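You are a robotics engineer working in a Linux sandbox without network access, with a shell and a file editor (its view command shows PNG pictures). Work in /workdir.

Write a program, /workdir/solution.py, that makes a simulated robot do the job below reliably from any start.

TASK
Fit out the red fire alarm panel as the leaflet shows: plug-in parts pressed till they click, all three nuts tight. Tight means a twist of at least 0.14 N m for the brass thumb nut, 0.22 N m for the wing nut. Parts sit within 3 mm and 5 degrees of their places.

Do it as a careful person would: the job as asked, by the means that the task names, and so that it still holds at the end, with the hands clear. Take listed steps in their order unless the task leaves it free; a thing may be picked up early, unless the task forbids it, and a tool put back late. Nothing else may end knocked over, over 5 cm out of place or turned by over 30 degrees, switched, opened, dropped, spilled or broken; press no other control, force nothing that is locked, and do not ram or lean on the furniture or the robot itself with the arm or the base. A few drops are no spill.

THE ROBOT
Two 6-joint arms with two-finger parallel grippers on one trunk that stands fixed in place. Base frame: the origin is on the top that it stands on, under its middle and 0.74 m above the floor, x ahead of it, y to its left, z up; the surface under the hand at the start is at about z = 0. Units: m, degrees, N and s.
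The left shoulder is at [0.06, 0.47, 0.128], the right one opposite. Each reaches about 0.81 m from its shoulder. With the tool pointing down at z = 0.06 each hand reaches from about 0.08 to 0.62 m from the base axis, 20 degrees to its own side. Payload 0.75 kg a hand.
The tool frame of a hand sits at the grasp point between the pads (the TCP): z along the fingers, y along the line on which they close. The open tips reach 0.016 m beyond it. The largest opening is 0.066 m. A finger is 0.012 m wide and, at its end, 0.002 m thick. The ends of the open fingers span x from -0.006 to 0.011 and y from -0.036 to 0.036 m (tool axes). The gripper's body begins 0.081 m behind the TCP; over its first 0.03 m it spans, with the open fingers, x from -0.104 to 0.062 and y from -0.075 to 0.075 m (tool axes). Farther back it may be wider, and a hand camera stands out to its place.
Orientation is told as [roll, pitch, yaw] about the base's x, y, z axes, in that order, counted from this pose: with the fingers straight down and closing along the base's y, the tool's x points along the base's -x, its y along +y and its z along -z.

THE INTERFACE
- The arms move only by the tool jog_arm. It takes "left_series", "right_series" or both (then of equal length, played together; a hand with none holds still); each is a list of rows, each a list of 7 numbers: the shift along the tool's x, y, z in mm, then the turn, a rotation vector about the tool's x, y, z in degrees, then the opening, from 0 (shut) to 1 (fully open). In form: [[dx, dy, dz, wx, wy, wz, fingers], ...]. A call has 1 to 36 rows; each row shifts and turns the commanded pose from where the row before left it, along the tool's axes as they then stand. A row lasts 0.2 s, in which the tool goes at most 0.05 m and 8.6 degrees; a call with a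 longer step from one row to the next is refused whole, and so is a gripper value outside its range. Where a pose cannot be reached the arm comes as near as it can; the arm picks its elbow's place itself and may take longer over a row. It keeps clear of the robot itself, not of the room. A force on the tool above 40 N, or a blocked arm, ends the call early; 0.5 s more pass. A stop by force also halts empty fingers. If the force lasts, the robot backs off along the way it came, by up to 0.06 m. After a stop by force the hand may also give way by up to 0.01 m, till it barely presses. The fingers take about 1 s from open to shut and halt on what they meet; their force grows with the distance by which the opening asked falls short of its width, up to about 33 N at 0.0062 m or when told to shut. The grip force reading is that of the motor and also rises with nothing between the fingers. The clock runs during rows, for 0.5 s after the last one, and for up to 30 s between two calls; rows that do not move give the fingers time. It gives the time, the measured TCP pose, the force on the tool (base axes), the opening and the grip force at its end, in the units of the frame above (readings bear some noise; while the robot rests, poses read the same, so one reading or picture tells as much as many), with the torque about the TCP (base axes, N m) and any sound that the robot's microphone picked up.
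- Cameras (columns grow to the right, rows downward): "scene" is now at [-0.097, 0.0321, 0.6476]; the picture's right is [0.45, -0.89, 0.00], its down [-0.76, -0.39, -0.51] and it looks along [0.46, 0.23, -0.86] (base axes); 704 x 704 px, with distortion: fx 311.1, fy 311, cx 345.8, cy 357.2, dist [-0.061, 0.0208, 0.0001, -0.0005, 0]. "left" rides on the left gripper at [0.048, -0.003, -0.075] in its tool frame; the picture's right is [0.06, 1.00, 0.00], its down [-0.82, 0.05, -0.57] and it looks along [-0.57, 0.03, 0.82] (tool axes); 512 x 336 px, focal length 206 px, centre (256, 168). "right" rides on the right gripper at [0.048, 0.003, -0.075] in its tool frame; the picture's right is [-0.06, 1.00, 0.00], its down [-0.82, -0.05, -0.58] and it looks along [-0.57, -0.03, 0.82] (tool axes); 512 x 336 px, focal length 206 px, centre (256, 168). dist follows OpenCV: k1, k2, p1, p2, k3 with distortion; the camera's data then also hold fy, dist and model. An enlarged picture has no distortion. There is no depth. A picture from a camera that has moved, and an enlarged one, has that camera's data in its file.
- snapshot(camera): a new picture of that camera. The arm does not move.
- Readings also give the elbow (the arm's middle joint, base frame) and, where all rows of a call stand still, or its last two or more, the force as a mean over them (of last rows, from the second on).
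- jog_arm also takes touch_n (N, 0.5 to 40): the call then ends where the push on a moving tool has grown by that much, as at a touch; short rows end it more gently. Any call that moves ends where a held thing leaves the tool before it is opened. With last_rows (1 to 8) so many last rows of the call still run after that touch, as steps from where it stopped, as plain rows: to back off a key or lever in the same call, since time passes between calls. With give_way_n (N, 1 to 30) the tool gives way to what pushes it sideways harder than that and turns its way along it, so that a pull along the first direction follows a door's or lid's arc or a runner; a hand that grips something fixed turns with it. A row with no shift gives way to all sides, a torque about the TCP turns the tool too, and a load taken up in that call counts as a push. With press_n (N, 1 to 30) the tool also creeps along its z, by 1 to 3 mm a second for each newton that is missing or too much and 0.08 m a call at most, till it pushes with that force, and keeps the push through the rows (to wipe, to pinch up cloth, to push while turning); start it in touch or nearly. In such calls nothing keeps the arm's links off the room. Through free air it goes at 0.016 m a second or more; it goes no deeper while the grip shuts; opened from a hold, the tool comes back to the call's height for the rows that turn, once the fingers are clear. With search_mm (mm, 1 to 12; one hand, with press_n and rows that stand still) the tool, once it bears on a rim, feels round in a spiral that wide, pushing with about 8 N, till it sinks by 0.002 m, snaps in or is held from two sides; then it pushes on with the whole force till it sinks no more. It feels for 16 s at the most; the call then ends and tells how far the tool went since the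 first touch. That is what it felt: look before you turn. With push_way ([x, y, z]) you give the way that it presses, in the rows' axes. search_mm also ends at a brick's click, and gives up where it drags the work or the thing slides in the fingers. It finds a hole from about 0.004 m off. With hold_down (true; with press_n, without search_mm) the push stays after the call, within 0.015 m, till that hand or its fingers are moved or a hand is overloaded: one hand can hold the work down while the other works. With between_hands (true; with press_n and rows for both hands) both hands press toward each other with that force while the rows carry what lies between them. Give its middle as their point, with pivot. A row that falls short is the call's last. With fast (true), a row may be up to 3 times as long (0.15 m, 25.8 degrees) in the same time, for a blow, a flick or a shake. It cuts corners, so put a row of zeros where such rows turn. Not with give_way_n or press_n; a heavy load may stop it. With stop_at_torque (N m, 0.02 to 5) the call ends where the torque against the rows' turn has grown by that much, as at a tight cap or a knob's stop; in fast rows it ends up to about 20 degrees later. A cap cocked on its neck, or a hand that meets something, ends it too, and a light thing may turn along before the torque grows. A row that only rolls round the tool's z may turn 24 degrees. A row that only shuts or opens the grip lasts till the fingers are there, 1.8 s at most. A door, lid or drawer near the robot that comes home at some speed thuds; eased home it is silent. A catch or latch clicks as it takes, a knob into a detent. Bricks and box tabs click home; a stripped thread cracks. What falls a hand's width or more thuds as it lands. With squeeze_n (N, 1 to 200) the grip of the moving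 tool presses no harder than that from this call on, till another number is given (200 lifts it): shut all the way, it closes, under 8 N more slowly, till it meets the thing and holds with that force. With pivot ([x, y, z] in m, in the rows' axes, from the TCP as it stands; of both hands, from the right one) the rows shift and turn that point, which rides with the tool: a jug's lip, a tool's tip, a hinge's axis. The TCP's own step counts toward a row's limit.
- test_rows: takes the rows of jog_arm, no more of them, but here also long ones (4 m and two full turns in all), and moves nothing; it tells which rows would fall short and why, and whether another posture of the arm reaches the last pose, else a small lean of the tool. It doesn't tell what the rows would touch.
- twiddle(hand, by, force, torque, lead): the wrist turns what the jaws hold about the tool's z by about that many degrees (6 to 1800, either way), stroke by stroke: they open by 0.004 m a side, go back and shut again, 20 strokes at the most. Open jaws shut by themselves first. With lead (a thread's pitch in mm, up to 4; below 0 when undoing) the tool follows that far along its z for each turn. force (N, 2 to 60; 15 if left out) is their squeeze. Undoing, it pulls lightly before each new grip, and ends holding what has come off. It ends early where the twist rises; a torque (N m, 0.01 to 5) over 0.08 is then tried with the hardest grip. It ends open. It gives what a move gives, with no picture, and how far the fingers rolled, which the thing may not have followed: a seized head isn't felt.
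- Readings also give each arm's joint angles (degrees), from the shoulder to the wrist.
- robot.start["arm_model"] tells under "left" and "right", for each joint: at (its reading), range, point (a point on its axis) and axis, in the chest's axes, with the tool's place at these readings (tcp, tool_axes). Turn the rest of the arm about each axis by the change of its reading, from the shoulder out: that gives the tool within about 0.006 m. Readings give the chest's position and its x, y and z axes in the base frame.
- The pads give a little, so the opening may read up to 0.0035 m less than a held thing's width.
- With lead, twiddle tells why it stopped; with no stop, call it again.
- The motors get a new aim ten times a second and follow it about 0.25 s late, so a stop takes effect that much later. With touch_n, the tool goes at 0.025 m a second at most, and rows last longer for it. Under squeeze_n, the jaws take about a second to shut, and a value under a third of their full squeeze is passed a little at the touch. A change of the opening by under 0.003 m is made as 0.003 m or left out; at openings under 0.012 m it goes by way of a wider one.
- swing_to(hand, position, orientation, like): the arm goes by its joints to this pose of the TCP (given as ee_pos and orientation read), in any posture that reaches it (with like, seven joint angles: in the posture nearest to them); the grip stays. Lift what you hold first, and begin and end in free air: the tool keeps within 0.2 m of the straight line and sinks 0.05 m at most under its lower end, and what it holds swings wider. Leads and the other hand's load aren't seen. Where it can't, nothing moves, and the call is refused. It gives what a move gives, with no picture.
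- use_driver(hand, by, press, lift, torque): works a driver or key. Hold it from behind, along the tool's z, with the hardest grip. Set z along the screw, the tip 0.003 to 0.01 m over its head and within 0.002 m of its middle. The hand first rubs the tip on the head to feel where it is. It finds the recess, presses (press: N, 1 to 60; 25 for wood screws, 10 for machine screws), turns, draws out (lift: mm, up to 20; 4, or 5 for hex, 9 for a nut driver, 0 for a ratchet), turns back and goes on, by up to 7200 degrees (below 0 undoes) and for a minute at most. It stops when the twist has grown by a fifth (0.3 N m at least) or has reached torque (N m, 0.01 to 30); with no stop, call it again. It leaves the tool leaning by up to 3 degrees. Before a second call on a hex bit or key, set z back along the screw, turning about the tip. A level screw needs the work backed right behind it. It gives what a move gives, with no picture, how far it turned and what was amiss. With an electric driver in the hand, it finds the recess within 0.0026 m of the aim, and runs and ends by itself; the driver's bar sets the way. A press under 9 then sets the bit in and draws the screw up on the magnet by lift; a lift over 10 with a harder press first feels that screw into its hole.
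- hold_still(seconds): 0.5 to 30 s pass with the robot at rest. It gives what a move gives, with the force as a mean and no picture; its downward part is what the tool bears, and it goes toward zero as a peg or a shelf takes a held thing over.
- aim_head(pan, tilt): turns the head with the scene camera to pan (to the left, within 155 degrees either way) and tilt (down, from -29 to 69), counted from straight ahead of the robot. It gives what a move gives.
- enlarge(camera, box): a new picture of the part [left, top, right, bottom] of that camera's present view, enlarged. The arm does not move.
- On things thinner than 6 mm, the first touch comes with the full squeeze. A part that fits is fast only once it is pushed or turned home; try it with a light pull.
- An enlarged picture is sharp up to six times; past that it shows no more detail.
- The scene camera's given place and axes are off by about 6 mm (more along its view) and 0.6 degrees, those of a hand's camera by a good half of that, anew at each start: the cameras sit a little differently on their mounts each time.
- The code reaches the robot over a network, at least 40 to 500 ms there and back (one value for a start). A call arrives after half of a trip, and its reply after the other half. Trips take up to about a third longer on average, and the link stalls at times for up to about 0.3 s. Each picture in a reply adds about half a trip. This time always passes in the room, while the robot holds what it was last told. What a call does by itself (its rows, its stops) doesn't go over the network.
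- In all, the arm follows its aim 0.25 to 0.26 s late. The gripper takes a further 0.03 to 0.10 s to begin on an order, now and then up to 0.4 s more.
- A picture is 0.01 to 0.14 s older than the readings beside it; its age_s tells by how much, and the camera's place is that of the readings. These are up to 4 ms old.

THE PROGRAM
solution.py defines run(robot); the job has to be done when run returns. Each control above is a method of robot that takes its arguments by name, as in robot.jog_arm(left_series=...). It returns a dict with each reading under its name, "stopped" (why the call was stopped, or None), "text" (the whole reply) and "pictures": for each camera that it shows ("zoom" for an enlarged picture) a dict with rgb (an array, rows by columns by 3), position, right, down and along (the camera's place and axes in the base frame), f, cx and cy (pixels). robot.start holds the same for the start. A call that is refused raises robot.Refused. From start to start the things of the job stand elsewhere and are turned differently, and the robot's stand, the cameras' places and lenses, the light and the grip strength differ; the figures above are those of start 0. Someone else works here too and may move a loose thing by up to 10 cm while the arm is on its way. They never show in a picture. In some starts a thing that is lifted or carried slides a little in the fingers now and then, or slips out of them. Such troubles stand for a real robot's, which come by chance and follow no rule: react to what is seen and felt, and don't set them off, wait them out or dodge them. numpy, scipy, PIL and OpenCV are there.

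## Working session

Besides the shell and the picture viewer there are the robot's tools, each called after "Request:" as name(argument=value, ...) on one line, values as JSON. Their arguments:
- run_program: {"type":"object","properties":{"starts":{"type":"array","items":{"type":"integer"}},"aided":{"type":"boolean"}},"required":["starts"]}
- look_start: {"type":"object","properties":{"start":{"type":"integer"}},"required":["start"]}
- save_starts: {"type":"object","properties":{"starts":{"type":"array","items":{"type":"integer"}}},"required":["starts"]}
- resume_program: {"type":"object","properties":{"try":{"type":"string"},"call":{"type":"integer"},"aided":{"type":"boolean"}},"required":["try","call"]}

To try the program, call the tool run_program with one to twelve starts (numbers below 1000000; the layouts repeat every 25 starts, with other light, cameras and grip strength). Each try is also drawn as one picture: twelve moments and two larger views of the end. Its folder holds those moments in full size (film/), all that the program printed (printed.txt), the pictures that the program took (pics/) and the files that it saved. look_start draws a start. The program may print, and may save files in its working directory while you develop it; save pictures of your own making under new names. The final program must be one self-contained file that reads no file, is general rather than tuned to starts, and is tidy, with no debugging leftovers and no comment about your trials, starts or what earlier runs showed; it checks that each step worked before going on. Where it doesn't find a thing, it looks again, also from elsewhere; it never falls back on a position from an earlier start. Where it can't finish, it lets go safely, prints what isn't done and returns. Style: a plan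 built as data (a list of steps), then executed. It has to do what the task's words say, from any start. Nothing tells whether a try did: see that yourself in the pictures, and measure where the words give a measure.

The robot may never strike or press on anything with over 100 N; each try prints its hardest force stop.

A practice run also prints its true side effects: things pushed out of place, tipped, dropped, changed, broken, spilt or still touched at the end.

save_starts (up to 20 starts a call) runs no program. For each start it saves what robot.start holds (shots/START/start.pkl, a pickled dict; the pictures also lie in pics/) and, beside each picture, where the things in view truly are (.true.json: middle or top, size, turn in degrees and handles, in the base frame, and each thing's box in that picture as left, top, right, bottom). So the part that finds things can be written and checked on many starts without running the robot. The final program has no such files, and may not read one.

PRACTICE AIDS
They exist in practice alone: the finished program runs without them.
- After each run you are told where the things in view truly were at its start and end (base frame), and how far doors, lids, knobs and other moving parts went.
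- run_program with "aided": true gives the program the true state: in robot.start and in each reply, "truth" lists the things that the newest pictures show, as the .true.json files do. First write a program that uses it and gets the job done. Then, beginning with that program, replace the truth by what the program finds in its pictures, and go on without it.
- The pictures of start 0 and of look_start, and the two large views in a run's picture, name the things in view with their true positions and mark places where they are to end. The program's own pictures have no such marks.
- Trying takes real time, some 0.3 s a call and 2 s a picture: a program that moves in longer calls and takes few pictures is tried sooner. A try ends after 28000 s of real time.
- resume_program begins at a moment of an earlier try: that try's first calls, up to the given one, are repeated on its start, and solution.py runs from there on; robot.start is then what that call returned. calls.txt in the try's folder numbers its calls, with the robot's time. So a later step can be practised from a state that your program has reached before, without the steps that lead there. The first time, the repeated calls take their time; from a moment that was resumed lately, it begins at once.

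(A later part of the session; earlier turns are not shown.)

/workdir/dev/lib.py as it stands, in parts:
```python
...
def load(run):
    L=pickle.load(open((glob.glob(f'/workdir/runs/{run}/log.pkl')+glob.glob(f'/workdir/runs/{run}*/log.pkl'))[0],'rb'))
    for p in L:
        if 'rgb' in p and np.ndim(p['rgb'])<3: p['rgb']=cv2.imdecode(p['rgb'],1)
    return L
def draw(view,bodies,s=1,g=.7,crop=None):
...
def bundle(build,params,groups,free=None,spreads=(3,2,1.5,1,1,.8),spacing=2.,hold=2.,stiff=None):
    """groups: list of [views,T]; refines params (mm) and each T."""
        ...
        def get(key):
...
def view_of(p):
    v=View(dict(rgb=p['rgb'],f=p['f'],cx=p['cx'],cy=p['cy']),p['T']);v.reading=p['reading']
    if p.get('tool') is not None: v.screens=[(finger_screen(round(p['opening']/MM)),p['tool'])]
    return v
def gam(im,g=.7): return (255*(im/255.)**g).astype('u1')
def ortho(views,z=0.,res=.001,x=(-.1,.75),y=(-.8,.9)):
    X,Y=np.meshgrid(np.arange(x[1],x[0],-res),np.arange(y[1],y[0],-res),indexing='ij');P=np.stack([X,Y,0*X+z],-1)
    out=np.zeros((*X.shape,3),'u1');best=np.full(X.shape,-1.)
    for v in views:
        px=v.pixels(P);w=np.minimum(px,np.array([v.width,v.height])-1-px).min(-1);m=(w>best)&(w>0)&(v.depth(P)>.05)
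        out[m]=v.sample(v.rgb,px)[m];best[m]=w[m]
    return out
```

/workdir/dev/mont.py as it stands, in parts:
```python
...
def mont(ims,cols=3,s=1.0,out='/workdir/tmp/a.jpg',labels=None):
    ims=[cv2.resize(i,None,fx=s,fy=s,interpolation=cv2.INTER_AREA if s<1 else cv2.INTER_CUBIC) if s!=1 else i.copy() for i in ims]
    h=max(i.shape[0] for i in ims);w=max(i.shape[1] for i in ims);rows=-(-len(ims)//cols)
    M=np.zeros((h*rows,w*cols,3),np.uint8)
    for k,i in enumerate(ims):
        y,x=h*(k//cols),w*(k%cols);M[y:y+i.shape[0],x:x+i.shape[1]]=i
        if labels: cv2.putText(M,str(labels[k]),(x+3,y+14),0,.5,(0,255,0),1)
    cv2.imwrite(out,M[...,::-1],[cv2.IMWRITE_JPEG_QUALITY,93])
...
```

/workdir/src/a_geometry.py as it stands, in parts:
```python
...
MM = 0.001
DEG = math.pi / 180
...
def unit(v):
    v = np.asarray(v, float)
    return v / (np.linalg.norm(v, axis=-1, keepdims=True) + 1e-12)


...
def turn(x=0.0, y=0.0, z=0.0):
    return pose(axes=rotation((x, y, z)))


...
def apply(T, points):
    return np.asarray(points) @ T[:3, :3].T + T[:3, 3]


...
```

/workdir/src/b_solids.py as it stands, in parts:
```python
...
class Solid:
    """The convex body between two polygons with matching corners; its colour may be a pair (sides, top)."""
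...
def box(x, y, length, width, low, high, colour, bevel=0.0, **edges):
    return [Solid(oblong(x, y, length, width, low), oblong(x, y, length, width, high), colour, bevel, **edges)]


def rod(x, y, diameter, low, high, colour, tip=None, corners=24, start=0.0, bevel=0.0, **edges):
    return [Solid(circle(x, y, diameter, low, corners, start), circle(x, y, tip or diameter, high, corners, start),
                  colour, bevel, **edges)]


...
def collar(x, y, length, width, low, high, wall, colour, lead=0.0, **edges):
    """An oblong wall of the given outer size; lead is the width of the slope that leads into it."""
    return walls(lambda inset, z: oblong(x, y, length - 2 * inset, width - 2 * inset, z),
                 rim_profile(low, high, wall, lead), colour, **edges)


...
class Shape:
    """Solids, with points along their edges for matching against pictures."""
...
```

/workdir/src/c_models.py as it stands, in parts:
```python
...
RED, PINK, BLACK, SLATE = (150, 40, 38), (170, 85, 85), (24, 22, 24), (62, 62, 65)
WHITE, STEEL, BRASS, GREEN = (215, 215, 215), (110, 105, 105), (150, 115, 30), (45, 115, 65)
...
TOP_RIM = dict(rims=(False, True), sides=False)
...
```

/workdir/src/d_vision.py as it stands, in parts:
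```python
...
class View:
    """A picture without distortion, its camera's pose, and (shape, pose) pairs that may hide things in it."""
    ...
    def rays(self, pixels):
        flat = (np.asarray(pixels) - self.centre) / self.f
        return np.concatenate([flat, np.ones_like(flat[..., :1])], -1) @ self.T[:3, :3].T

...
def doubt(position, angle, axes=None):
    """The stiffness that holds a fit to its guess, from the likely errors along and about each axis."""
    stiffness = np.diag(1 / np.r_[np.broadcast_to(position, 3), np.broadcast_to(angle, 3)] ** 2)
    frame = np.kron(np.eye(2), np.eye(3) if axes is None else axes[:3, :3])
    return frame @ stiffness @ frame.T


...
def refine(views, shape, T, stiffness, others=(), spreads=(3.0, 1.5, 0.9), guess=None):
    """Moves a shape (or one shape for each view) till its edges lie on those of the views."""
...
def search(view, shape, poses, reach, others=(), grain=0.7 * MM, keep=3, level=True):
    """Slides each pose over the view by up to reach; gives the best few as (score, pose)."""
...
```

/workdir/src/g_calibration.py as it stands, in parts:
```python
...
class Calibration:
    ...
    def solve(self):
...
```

View /workdir/pics/leaflet_mosaic.png

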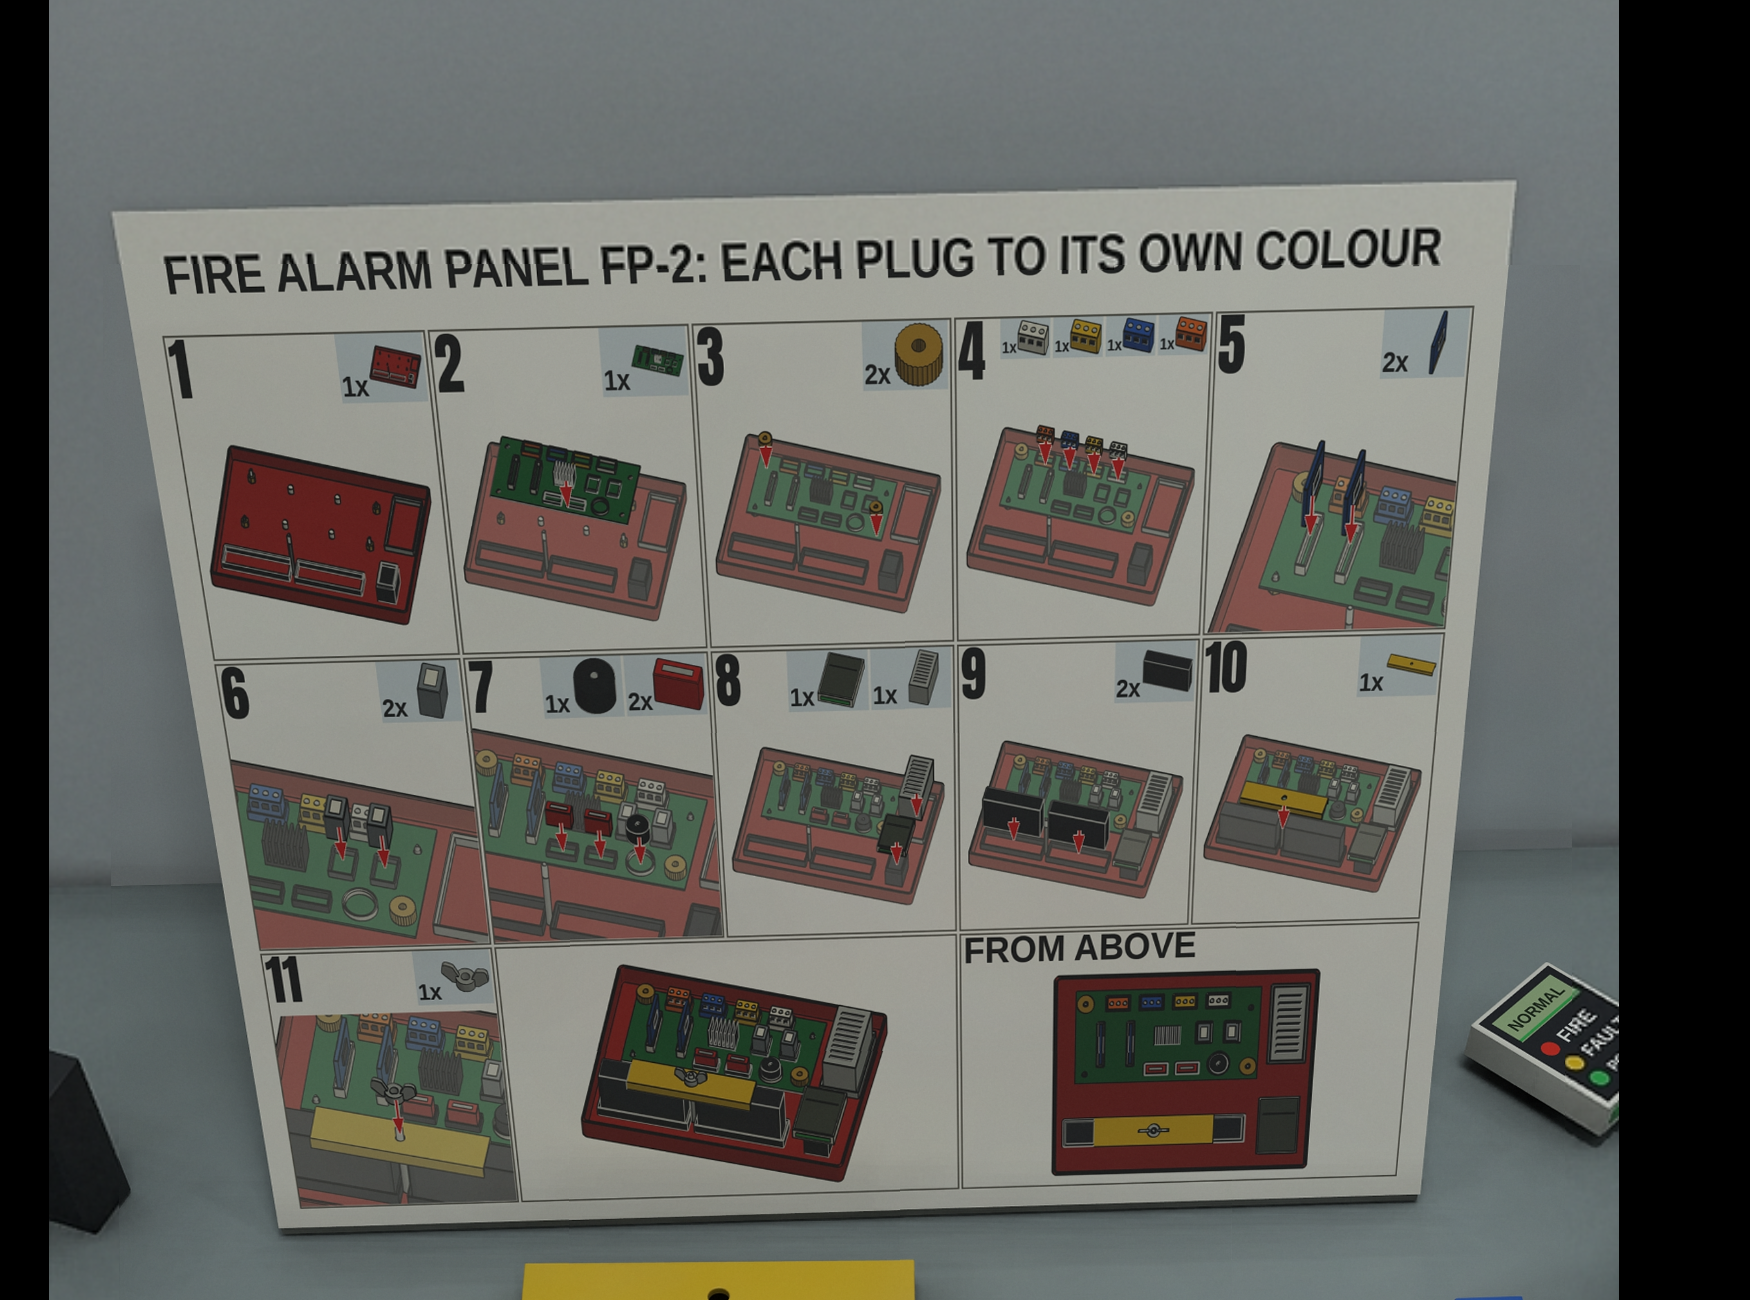

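```bash
cd /workdir && cat dev/mont.py && cat > tmp/a1.py <<'E'
exec(open('/workdir/dev/lib.py').read())
L=load('007_start3')
print([(p.get('tag'),np.shape(p.get('rgb'))) for p in L][:14], L[0].keys())
V=[View(p) for p in L if p.get('tag')=='tile']
im=gam(ortho(V,res=.0011))
cv2.imwrite('tmp/a.jpg',im[...,::-1],[1,90]);print(im.shape)
for t in L[-1]['truth'] if 'truth' in L[-1] else L[-1]: print(t)
E
python3 tmp/a1.py | cut -c1-250
```

```text
#!/usr/bin/env python3
"""mont.py RUN idx... [-c cols] [-s scale]  -> tmp/a.png from log.pkl"""
import sys,glob,pickle,cv2,numpy as np
def mont(ims,cols=3,s=1.0,out='/workdir/tmp/a.jpg',labels=None):
    ims=[cv2.resize(i,None,fx=s,fy=s,interpolation=cv2.INTER_AREA if s<1 else cv2.INTER_CUBIC) if s!=1 else i.copy() for i in ims]
    h=max(i.shape[0] for i in ims);w=max(i.shape[1] for i in ims);rows=-(-len(ims)//cols)
    M=np.zeros((h*rows,w*cols,3),np.uint8)
    for k,i in enumerate(ims):
        y,x=h*(k//cols),w*(k%cols);M[y:y+i.shape[0],x:x+i.shape[1]]=i
        if labels: cv2.putText(M,str(labels[k]),(x+3,y+14),0,.5,(0,255,0),1)
    cv2.imwrite(out,M[...,::-1],[cv2.IMWRITE_JPEG_QUALITY,93])
def load(run): return pickle.load(open(glob.glob(f'/workdir/runs/{run}*/log.pkl')[0],'rb'))
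if __name__=='__main__':
    a=sys.argv[1:];cols=3;s=1.;g=1.
    if '-c' in a: i=a.index('-c');cols=int(a[i+1]);del a[i:i+2]
    if '-s' in a: i=a.index('-s');s=float(a[i+1]);del a[i:i+2]
    if '-g' in a: i=a.index('-g');g=float(a[i+1]);del a[i:i+2]
    L=load(a[0]);idx=[int(x) for x in a[1:]]
    if not idx: print([(i,p['tag'],round(p['f'])) for i,p in enumerate(L)])
    else: mont([(255*(L[i]['rgb']/255.)**g).astype(np.uint8) for i in idx],cols,s,labels=[f"{i} {L[i]['tag']}" for i in idx])
[('s', (704, 704, 3)), ('tile', (704, 704, 3)), ('tile', (704, 704, 3)), ('tile', (704, 704, 3)), ('tile', (704, 704, 3)), ('red panel case', (704, 704, 3)), ('main circuit board', (704, 704, 3)), ('standby battery', (704, 704, 3)), ('standby battery
(773, 1546, 3)
{'name': 'red panel case', 'centre': [0.35, 0.13, 0.042], 'size': [0.3, 0.22, 0.084], 'yaw': -90.0, 'tilt': 0, 'foot_top_z': [0.0, 0.084]}
{'name': 'main circuit board', 'centre': [0.296, 0.536, 0.028], 'size': [0.21, 0.1, 0.028], 'yaw': 74.0, 'tilt': 7, 'foot_top_z': [0.0, 0.055]}
{'name': 'standby battery', 'centre': [0.577, 0.454, 0.031], 'size': [0.096, 0.025, 0.062], 'yaw': -15.0, 'tilt': 0, 'foot_top_z': [0.0, 0.062]}
{'name': 'standby battery', 'centre': [0.443, 0.61, 0.031], 'size': [0.096, 0.025, 0.062], 'yaw': 15.0, 'tilt': 0, 'foot_top_z': [0.0, 0.062]}
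{'name': 'power supply', 'centre': [0.114, 0.315, 0.023], 'size': [0.038, 0.08, 0.046], 'yaw': -152.0, 'tilt': 0, 'foot_top_z': [0.0, 0.046]}
{'name': 'yellow battery strap', 'centre': [0.505, 0.13, 0.006], 'size': [0.14, 0.033, 0.012], 'yaw': -90.0, 'tilt': 0, 'foot_top_z': [0.0, 0.012]}
{'name': 'orange terminal plug', 'centre': [0.49, -0.26, 0.008], 'size': [0.024, 0.013, 0.021], 'yaw': 79.0, 'tilt': 99, 'foot_top_z': [0.0, 0.017]}
{'name': 'blue terminal plug', 'centre': [0.148, -0.118, 0.007], 'size': [0.024, 0.013, 0.021], 'yaw': 155.0, 'tilt': 90, 'foot_top_z': [0.0, 0.013]}
{'name': 'white terminal plug', 'centre': [0.354, -0.174, 0.013], 'size': [0.024, 0.013, 0.021], 'yaw': -177.0, 'tilt': 90, 'foot_top_z': [0.006, 0.019]}
{'name': 'blue zone card', 'centre': [0.42, -0.087, 0.026], 'size': [0.006, 0.044, 0.04], 'yaw': -90.0, 'tilt': 0, 'foot_top_z': [0.006, 0.046]}
{'name': 'blue zone card', 'centre': [0.42, -0.139, 0.026], 'size': [0.006, 0.044, 0.04], 'yaw': -90.0, 'tilt': 0, 'foot_top_z': [0.006, 0.046]}
{'name': 'grey relay', 'centre': [0.346, -0.143, 0.014], 'size': [0.015, 0.02, 0.024], 'yaw': 168.0, 'tilt': 90, 'foot_top_z': [0.006, 0.021]}
{'name': 'grey relay', 'centre': [0.155, -0.001, 0.008], 'size': [0.015, 0.02, 0.024], 'yaw': -3.0, 'tilt': 90, 'foot_top_z': [0.0, 0.015]}
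{'name': 'red fuse carrier', 'centre': [0.218, -0.062, 0.011], 'size': [0.024, 0.01, 0.02], 'yaw': -155.0, 'tilt': 90, 'foot_top_z': [0.006, 0.016]}
{'name': 'red fuse carrier', 'centre': [0.305, -0.139, 0.011], 'size': [0.024, 0.01, 0.02], 'yaw': 91.0, 'tilt': 90, 'foot_top_z': [0.006, 0.016]}
{'name': 'round buzzer', 'centre': [0.18, 0.142, 0.008], 'size': [0.022, 0.022, 0.016], 'yaw': -152.0, 'tilt': 0, 'foot_top_z': [0.0, 0.016]}
{'name': 'yellow terminal plug', 'centre': [0.195, -0.34, 0.007], 'size': [0.024, 0.013, 0.021], 'yaw': 170.0, 'tilt': 90, 'foot_top_z': [0.0, 0.013]}
```

View /workdir/tmp/a.jpg

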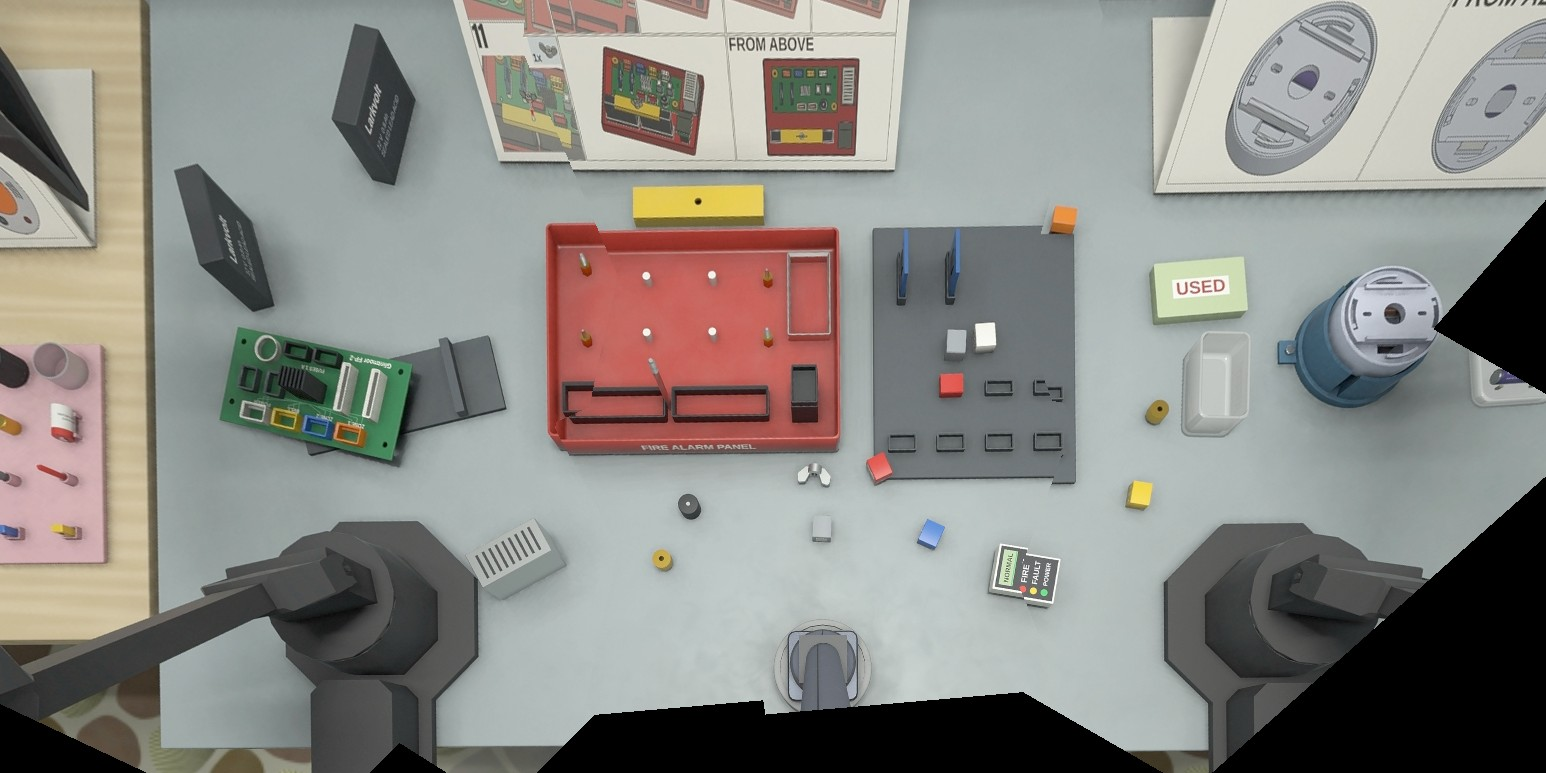

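```bash
cd /workdir && cat > tmp/a1.py <<'E'
exec(open('/workdir/dev/lib.py').read())
A=load('013_start1');B=load('013_start6');C=load('010_start6')
ims=[gam(p['rgb']) for p in (A[25],A[28],A[31],A[33],A[44],A[46],A[47],A[49],C[21],C[23],C[25],C[27],C[28],C[31],C[35],C[37])]
mont(ims,4,.85)
print([(i,p['tag']) for i,p in enumerate(B)][38:])
E
python3 tmp/a1.py
```

```text
[(38, 'relay'), (39, 'relay'), (40, 'card'), (41, 'card'), (42, 'card'), (43, 'card'), (44, 'card'), (45, 'card'), (46, 'card'), (47, 'card'), (48, 'card'), (49, 'errors')]
```

View /workdir/tmp/a.jpg

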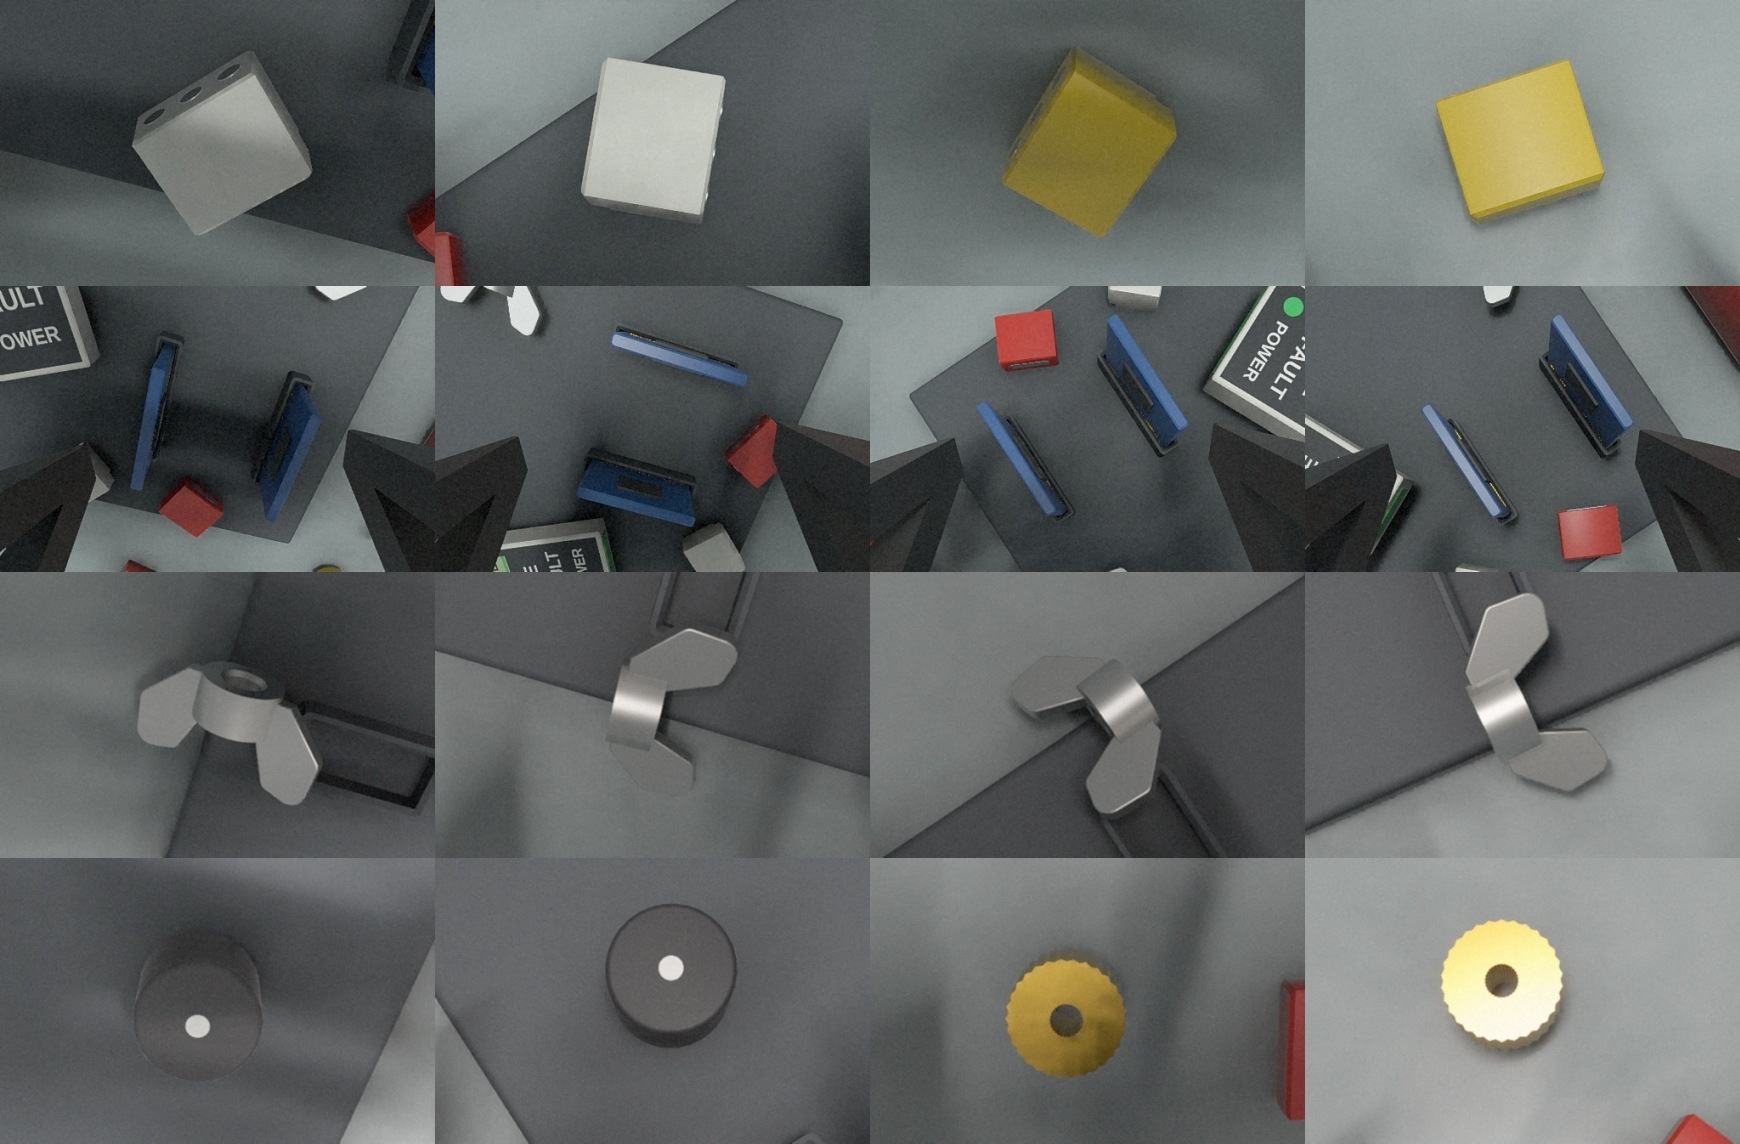

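```bash
cd /workdir && cat > dev/models2.py <<'E'
exec(open('/workdir/dev/lib.py').read())
ORANGE,BLUE,YELLOW=(205,100,30),(50,100,190),(200,160,30)
def O(p): return type('o',(),p)
def locate(views,shape,bases,P,reach=.012,yaws=36,sym=1):
    """bases: resting rotations; P: place of middle"""
    c=[]
    for B in bases:
        for a in np.arange(yaws)*2*math.pi/yaws/sym:
            T=turn(z=a)@B;T[:3,3]=np.array(P)-T[:3,:3]@shape.middle;c.append(T)
    st=[T for v in views[:3] for _,T in search(v,shape,c,reach,keep=3,grain=.5*MM)]
    fits=[refine(views,shape,T,doubt(.003,.1),spreads=(7,4,2,1.2)) for T in st]
    f=max(fits,key=lambda f:f.score);print('score',round(f.score,2),'middle',apply(f.T,shape.middle)*1000,'axes z',f.T[2,:3]);return f.T
E
cat > tmp/a1.py <<'E'
exec(open('/workdir/dev/models2.py').read())
A=load('013_start1');B=load('013_start6')
def plug(p,c=WHITE):
    g=O(p);S=box(0,0,g.l,g.w,0,g.h,c,g.b)
    for k in(-1,0,1): S+=rod(k*g.pitch,g.sy,g.sd,g.h-1,g.h+g.sh,STEEL,corners=12,**TOP_RIM)
    return S
p=dict(l=24,w=13,h=20.2,b=1.,pitch=7.6,sy=0,sd=4.4,sh=.5)
V1=[view_of(q) for q in A[25:31]];V2=[view_of(q) for q in A[31:37]]
for v in V1: v.key=WHITE
for v in V2: v.key=YELLOW
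G=[[V1,locate(V1,Shape(plug(p),1.5),[turn(x=90*DEG)],(.465,-.267,.0125))],[V2,locate(V2,Shape(plug(p,YELLOW),1.5),[turn(x=90*DEG)],(.13,-.12,.0065))]]
p=bundle(plug,p,G,['l','w','h','pitch','sy','sd','sh'],spacing=1.)
ims=[draw(v,[(Shape(plug(p,v.key),1.),g[1])],crop=260) for g in G for v in g[0]]
def bx(p,c):
    g=O(p);return box(0,0,g.l,g.w,0,g.h,c,g.b)
for V,c,p,base,P in(([view_of(q) for q in B[25:31]],RED,dict(l=24,w=10,h=20,b=.8),turn(x=90*DEG),(.175,-.098,.005)),([view_of(q) for q in A[37:44]],RED,dict(l=24,w=10,h=20,b=.8),turn(x=90*DEG),(.467,-.214,.011)),([view_of(q) for q in B[31:40]],(130,135,140),dict(l=15,w=20,h=24,b=.8),turn(y=90*DEG),(.467,-.473,.0075))):
    for v in V: v.key=c
    G=[[V,locate(V,Shape(bx(p,c),1.5),[base],P,sym=2,yaws=18)]];p=bundle(bx,p,G,['l','w','h'],spacing=1.)
    ims+=[draw(v,[(Shape(bx(p,c),1.),G[0][1])],crop=260) for v in V[-6:]]
mont(ims,6)
E
time python3 tmp/a1.py
```

```text
score 0.4 middle [ 465.146 -266.505   11.983] axes z [-0.003  1.    -0.014]
score 0.42 middle [ 130.574 -120.451    5.573] axes z [ 0.017  1.    -0.015]
l=24.22 w=13.10 h=21.12 pitch=7.55 sy=-0.24(0.09) sd=4.52 sh=-0.04
score 0.49 middle [174.948 -97.045   4.566] axes z [ 0.019  0.998 -0.053]
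l=23.92 w=10.37 h=20.04
score 0.41 middle [ 467.912 -212.673    9.87 ] axes z [ 0.026  1.    -0.015]
l=24.03 w=10.77(0.11) h=19.97
score 0.41 middle [ 469.988 -468.975    5.465] axes z [-1.     0.007 -0.022]
l=16.16(0.09) w=20.02 h=23.71
real	0m7.451s
user	0m7.151s
sys	0m0.292s
```

View /workdir/tmp/a.jpg

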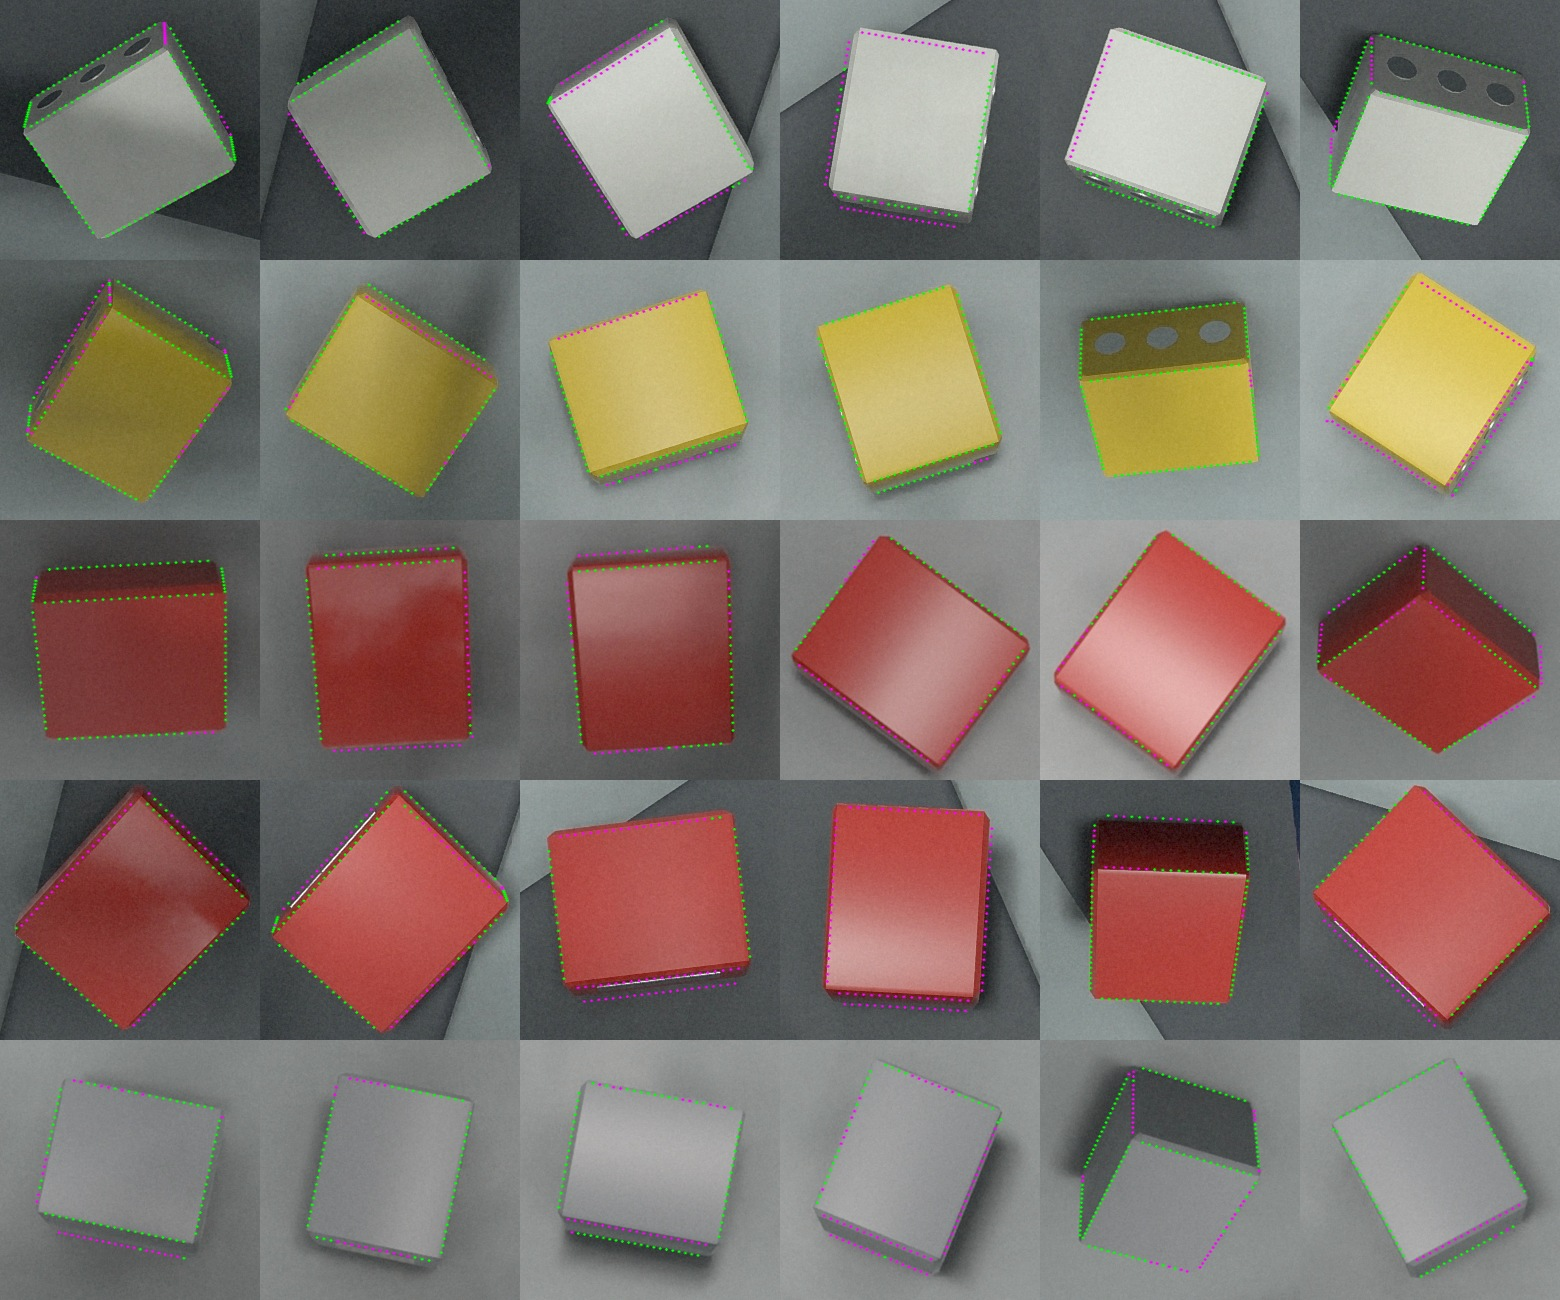

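```bash
cd /workdir && cat > tmp/a1.py <<'E'
exec(open('/workdir/dev/models2.py').read())
A=load('013_start1');B=load('013_start6');C=load('010_start6')
def tri(V,px):
    M=np.zeros((3,3));b=np.zeros(3)
    for v,p in zip(V,px):
        d=unit(v.rays(np.array(p,float)));P=np.eye(3)-np.outer(d,d);M+=P;b+=P@v.T[:3,3]
    return np.linalg.solve(M,b)
ims=[]
V=[view_of(q) for q in C[21:28]]
P=tri([V[0],V[2],V[4],V[6]],np.array([(238,700-572),(638-435,705-572),(1117-870,697-572),(1505-1305,712-572)])/.85);print(P)
def wing(p):
    g=O(p);S=rod(0,0,g.d,0,g.h,STEEL,corners=20)+rod(0,0,g.hole,-.02,g.h+.02,(40,40,40),corners=12,sides=False)
    out=[(g.x0,g.z0),(g.x1,g.z1),(g.x2,g.z2),(g.x3,g.z3),(g.x4,g.z4),(g.x5,g.z5)]
    for s in(-1,1): S.append(Solid([(s*x,-g.t/2,z) for x,z in out],[(s*x,g.t/2,z) for x,z in out],STEEL,.6))
    return S
p=dict(d=15,h=8,hole=6.5,t=3,x0=6.3,z0=1,x1=15,z1=6.5,x2=18,z2=15.5,x3=15.5,z3=18.2,x4=10,z4=16.5,x5=5.8,z5=8)
sh=Shape(wing(p),1.5)
G=[[V,locate(V,sh,[turn(y=a*DEG)@turn(x=90*DEG) for a in(-15,0,15)],P,reach=.015)]];p=bundle(wing,p,G,spacing=1.,spreads=(7,5,3,2,1.5,1.5,1.2))
ims+=[draw(v,[(Shape(wing(p),1.),G[0][1])],crop=290) for v in V[:6]]
V=[view_of(q) for q in C[28:35]]
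P=tri([V[0],V[3]],np.array([(198,1026-858),(671-435,967-858)])/.85);print(P)
def buz(p):
    g=O(p);return rod(0,0,g.d,0,g.h,(BLACK,SLATE),bevel=.8)+rod(0,0,g.dot,g.h-1,g.h+.05,WHITE,corners=12,**TOP_RIM)
p=dict(d=22,h=16,dot=4.4);G=[[V,locate(V,Shape(buz(p),1.5),[np.eye(4)],P-[0,0,.008],yaws=1)]];p=bundle(buz,p,G,spacing=1.)
ims+=[draw(v,[(Shape(buz(p),1.),G[0][1])],crop=290) for v in V[:3]]
V=[view_of(q) for q in C[35:38]]
P=tri([V[0],V[2]],np.array([(1066-870,1020-858),(1502-1305,980-858)])/.85);print(P)
def nut(p):
    g=O(p);return rod(0,0,g.d,0,g.h,BRASS)+rod(0,0,g.hole,-.02,g.h+.02,(40,30,10),corners=12,sides=False)
p=dict(d=19.6,h=14,hole=5.3);G=[[V,locate(V,Shape(nut(p),1.5),[np.eye(4)],P-[0,0,.007],yaws=1)]];p=bundle(nut,p,G,spacing=1.,spreads=(7,5,3,2,1.5,1))
ims+=[draw(v,[(Shape(nut(p),1.),G[0][1])],crop=290) for v in V[:3]]
def card(p):
    g=O(p);S=box(0,0,g.t,g.w,0,g.h,(35,70,135),.8)+box(0,0,g.ct,g.cw,g.c0,g.c1,BLACK)+collar(0,0,g.hl,g.hw,0,g.hh,g.wall,(BLACK,SLATE))
    return S
p=dict(t=4,w=44,h=40,ct=6,cw=16,c0=17,c1=29,hl=8.5,hw=48.5,hh=10,wall=1.8);sh=Shape(card(p),2);G=[]
for V,ys in(([view_of(q) for q in A[44:53]],(-.187,-.239)),([view_of(q) for q in B[40:49]],(-.237,-.289))):
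    for y in ys: G.append([V,locate(V,sh,[turn(z=90*DEG)],(.42,y,.026),yaws=1,reach=.008)])
p=bundle(card,p,G,spacing=1.5)
sh=Shape(card(p),1.5)
ims+=[draw(v,[(sh,G[0][1]),(sh,G[1][1])],crop=290,s=1.6) for v in G[0][0][:6]]+[draw(v,[(sh,G[2][1]),(sh,G[3][1])],crop=290,s=1.6) for v in G[2][0][3:9]]
mont(ims,6)
E
time python3 tmp/a1.py
```

```text
[ 0.301 -0.418  0.013]
score 0.21 middle [ 307.282 -417.535   10.097] axes z [0.091 0.994 0.058]
d=14.64(0.10) h=9.60 hole=10.23(0.34) t=0.19(0.11) x0=9.41(0.14) z0=-0.01(0.14) x1=18.49(0.09) z1=8.85(0.12) x2=18.02(0.09) z2=16.06(0.23) x3=16.71(0.17) z3=19.46(0.09) x4=7.99(0.09) z4=17.64(0.10) x5=3.28(0.31) z5=6.19(0.70)
[ 0.295 -0.243  0.017]
score 0.24 middle [ 293.712 -242.657   11.949] axes z [0.031 0.022 0.999]
d=21.92 h=16.90(0.44) dot=4.22(0.09)
[ 0.126 -0.104  0.013]
score 0.3 middle [ 125.679 -104.333    6.495] axes z [-0.014 -0.052  0.999]
d=20.12 h=11.84(1.00) hole=5.68(0.10)
score 0.43 middle [ 420.686 -185.866   24.714] axes z [-0.014  0.006  1.   ]
score 0.38 middle [ 421.061 -237.775   23.978] axes z [ 0.004 -0.004  1.   ]
score 0.4 middle [ 421.329 -233.831   24.802] axes z [-0.007  0.008  1.   ]
score 0.38 middle [ 421.647 -285.739   23.861] axes z [0.007 0.002 1.   ]
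t=4.44 w=43.88 h=40.32(0.09) ct=5.73 cw=18.04(0.08) c0=20.33(0.14) c1=31.90(0.13) hl=8.63 hw=49.70 hh=9.68(0.08) wall=1.09
real	0m12.928s
user	0m12.505s
sys	0m0.400s
```

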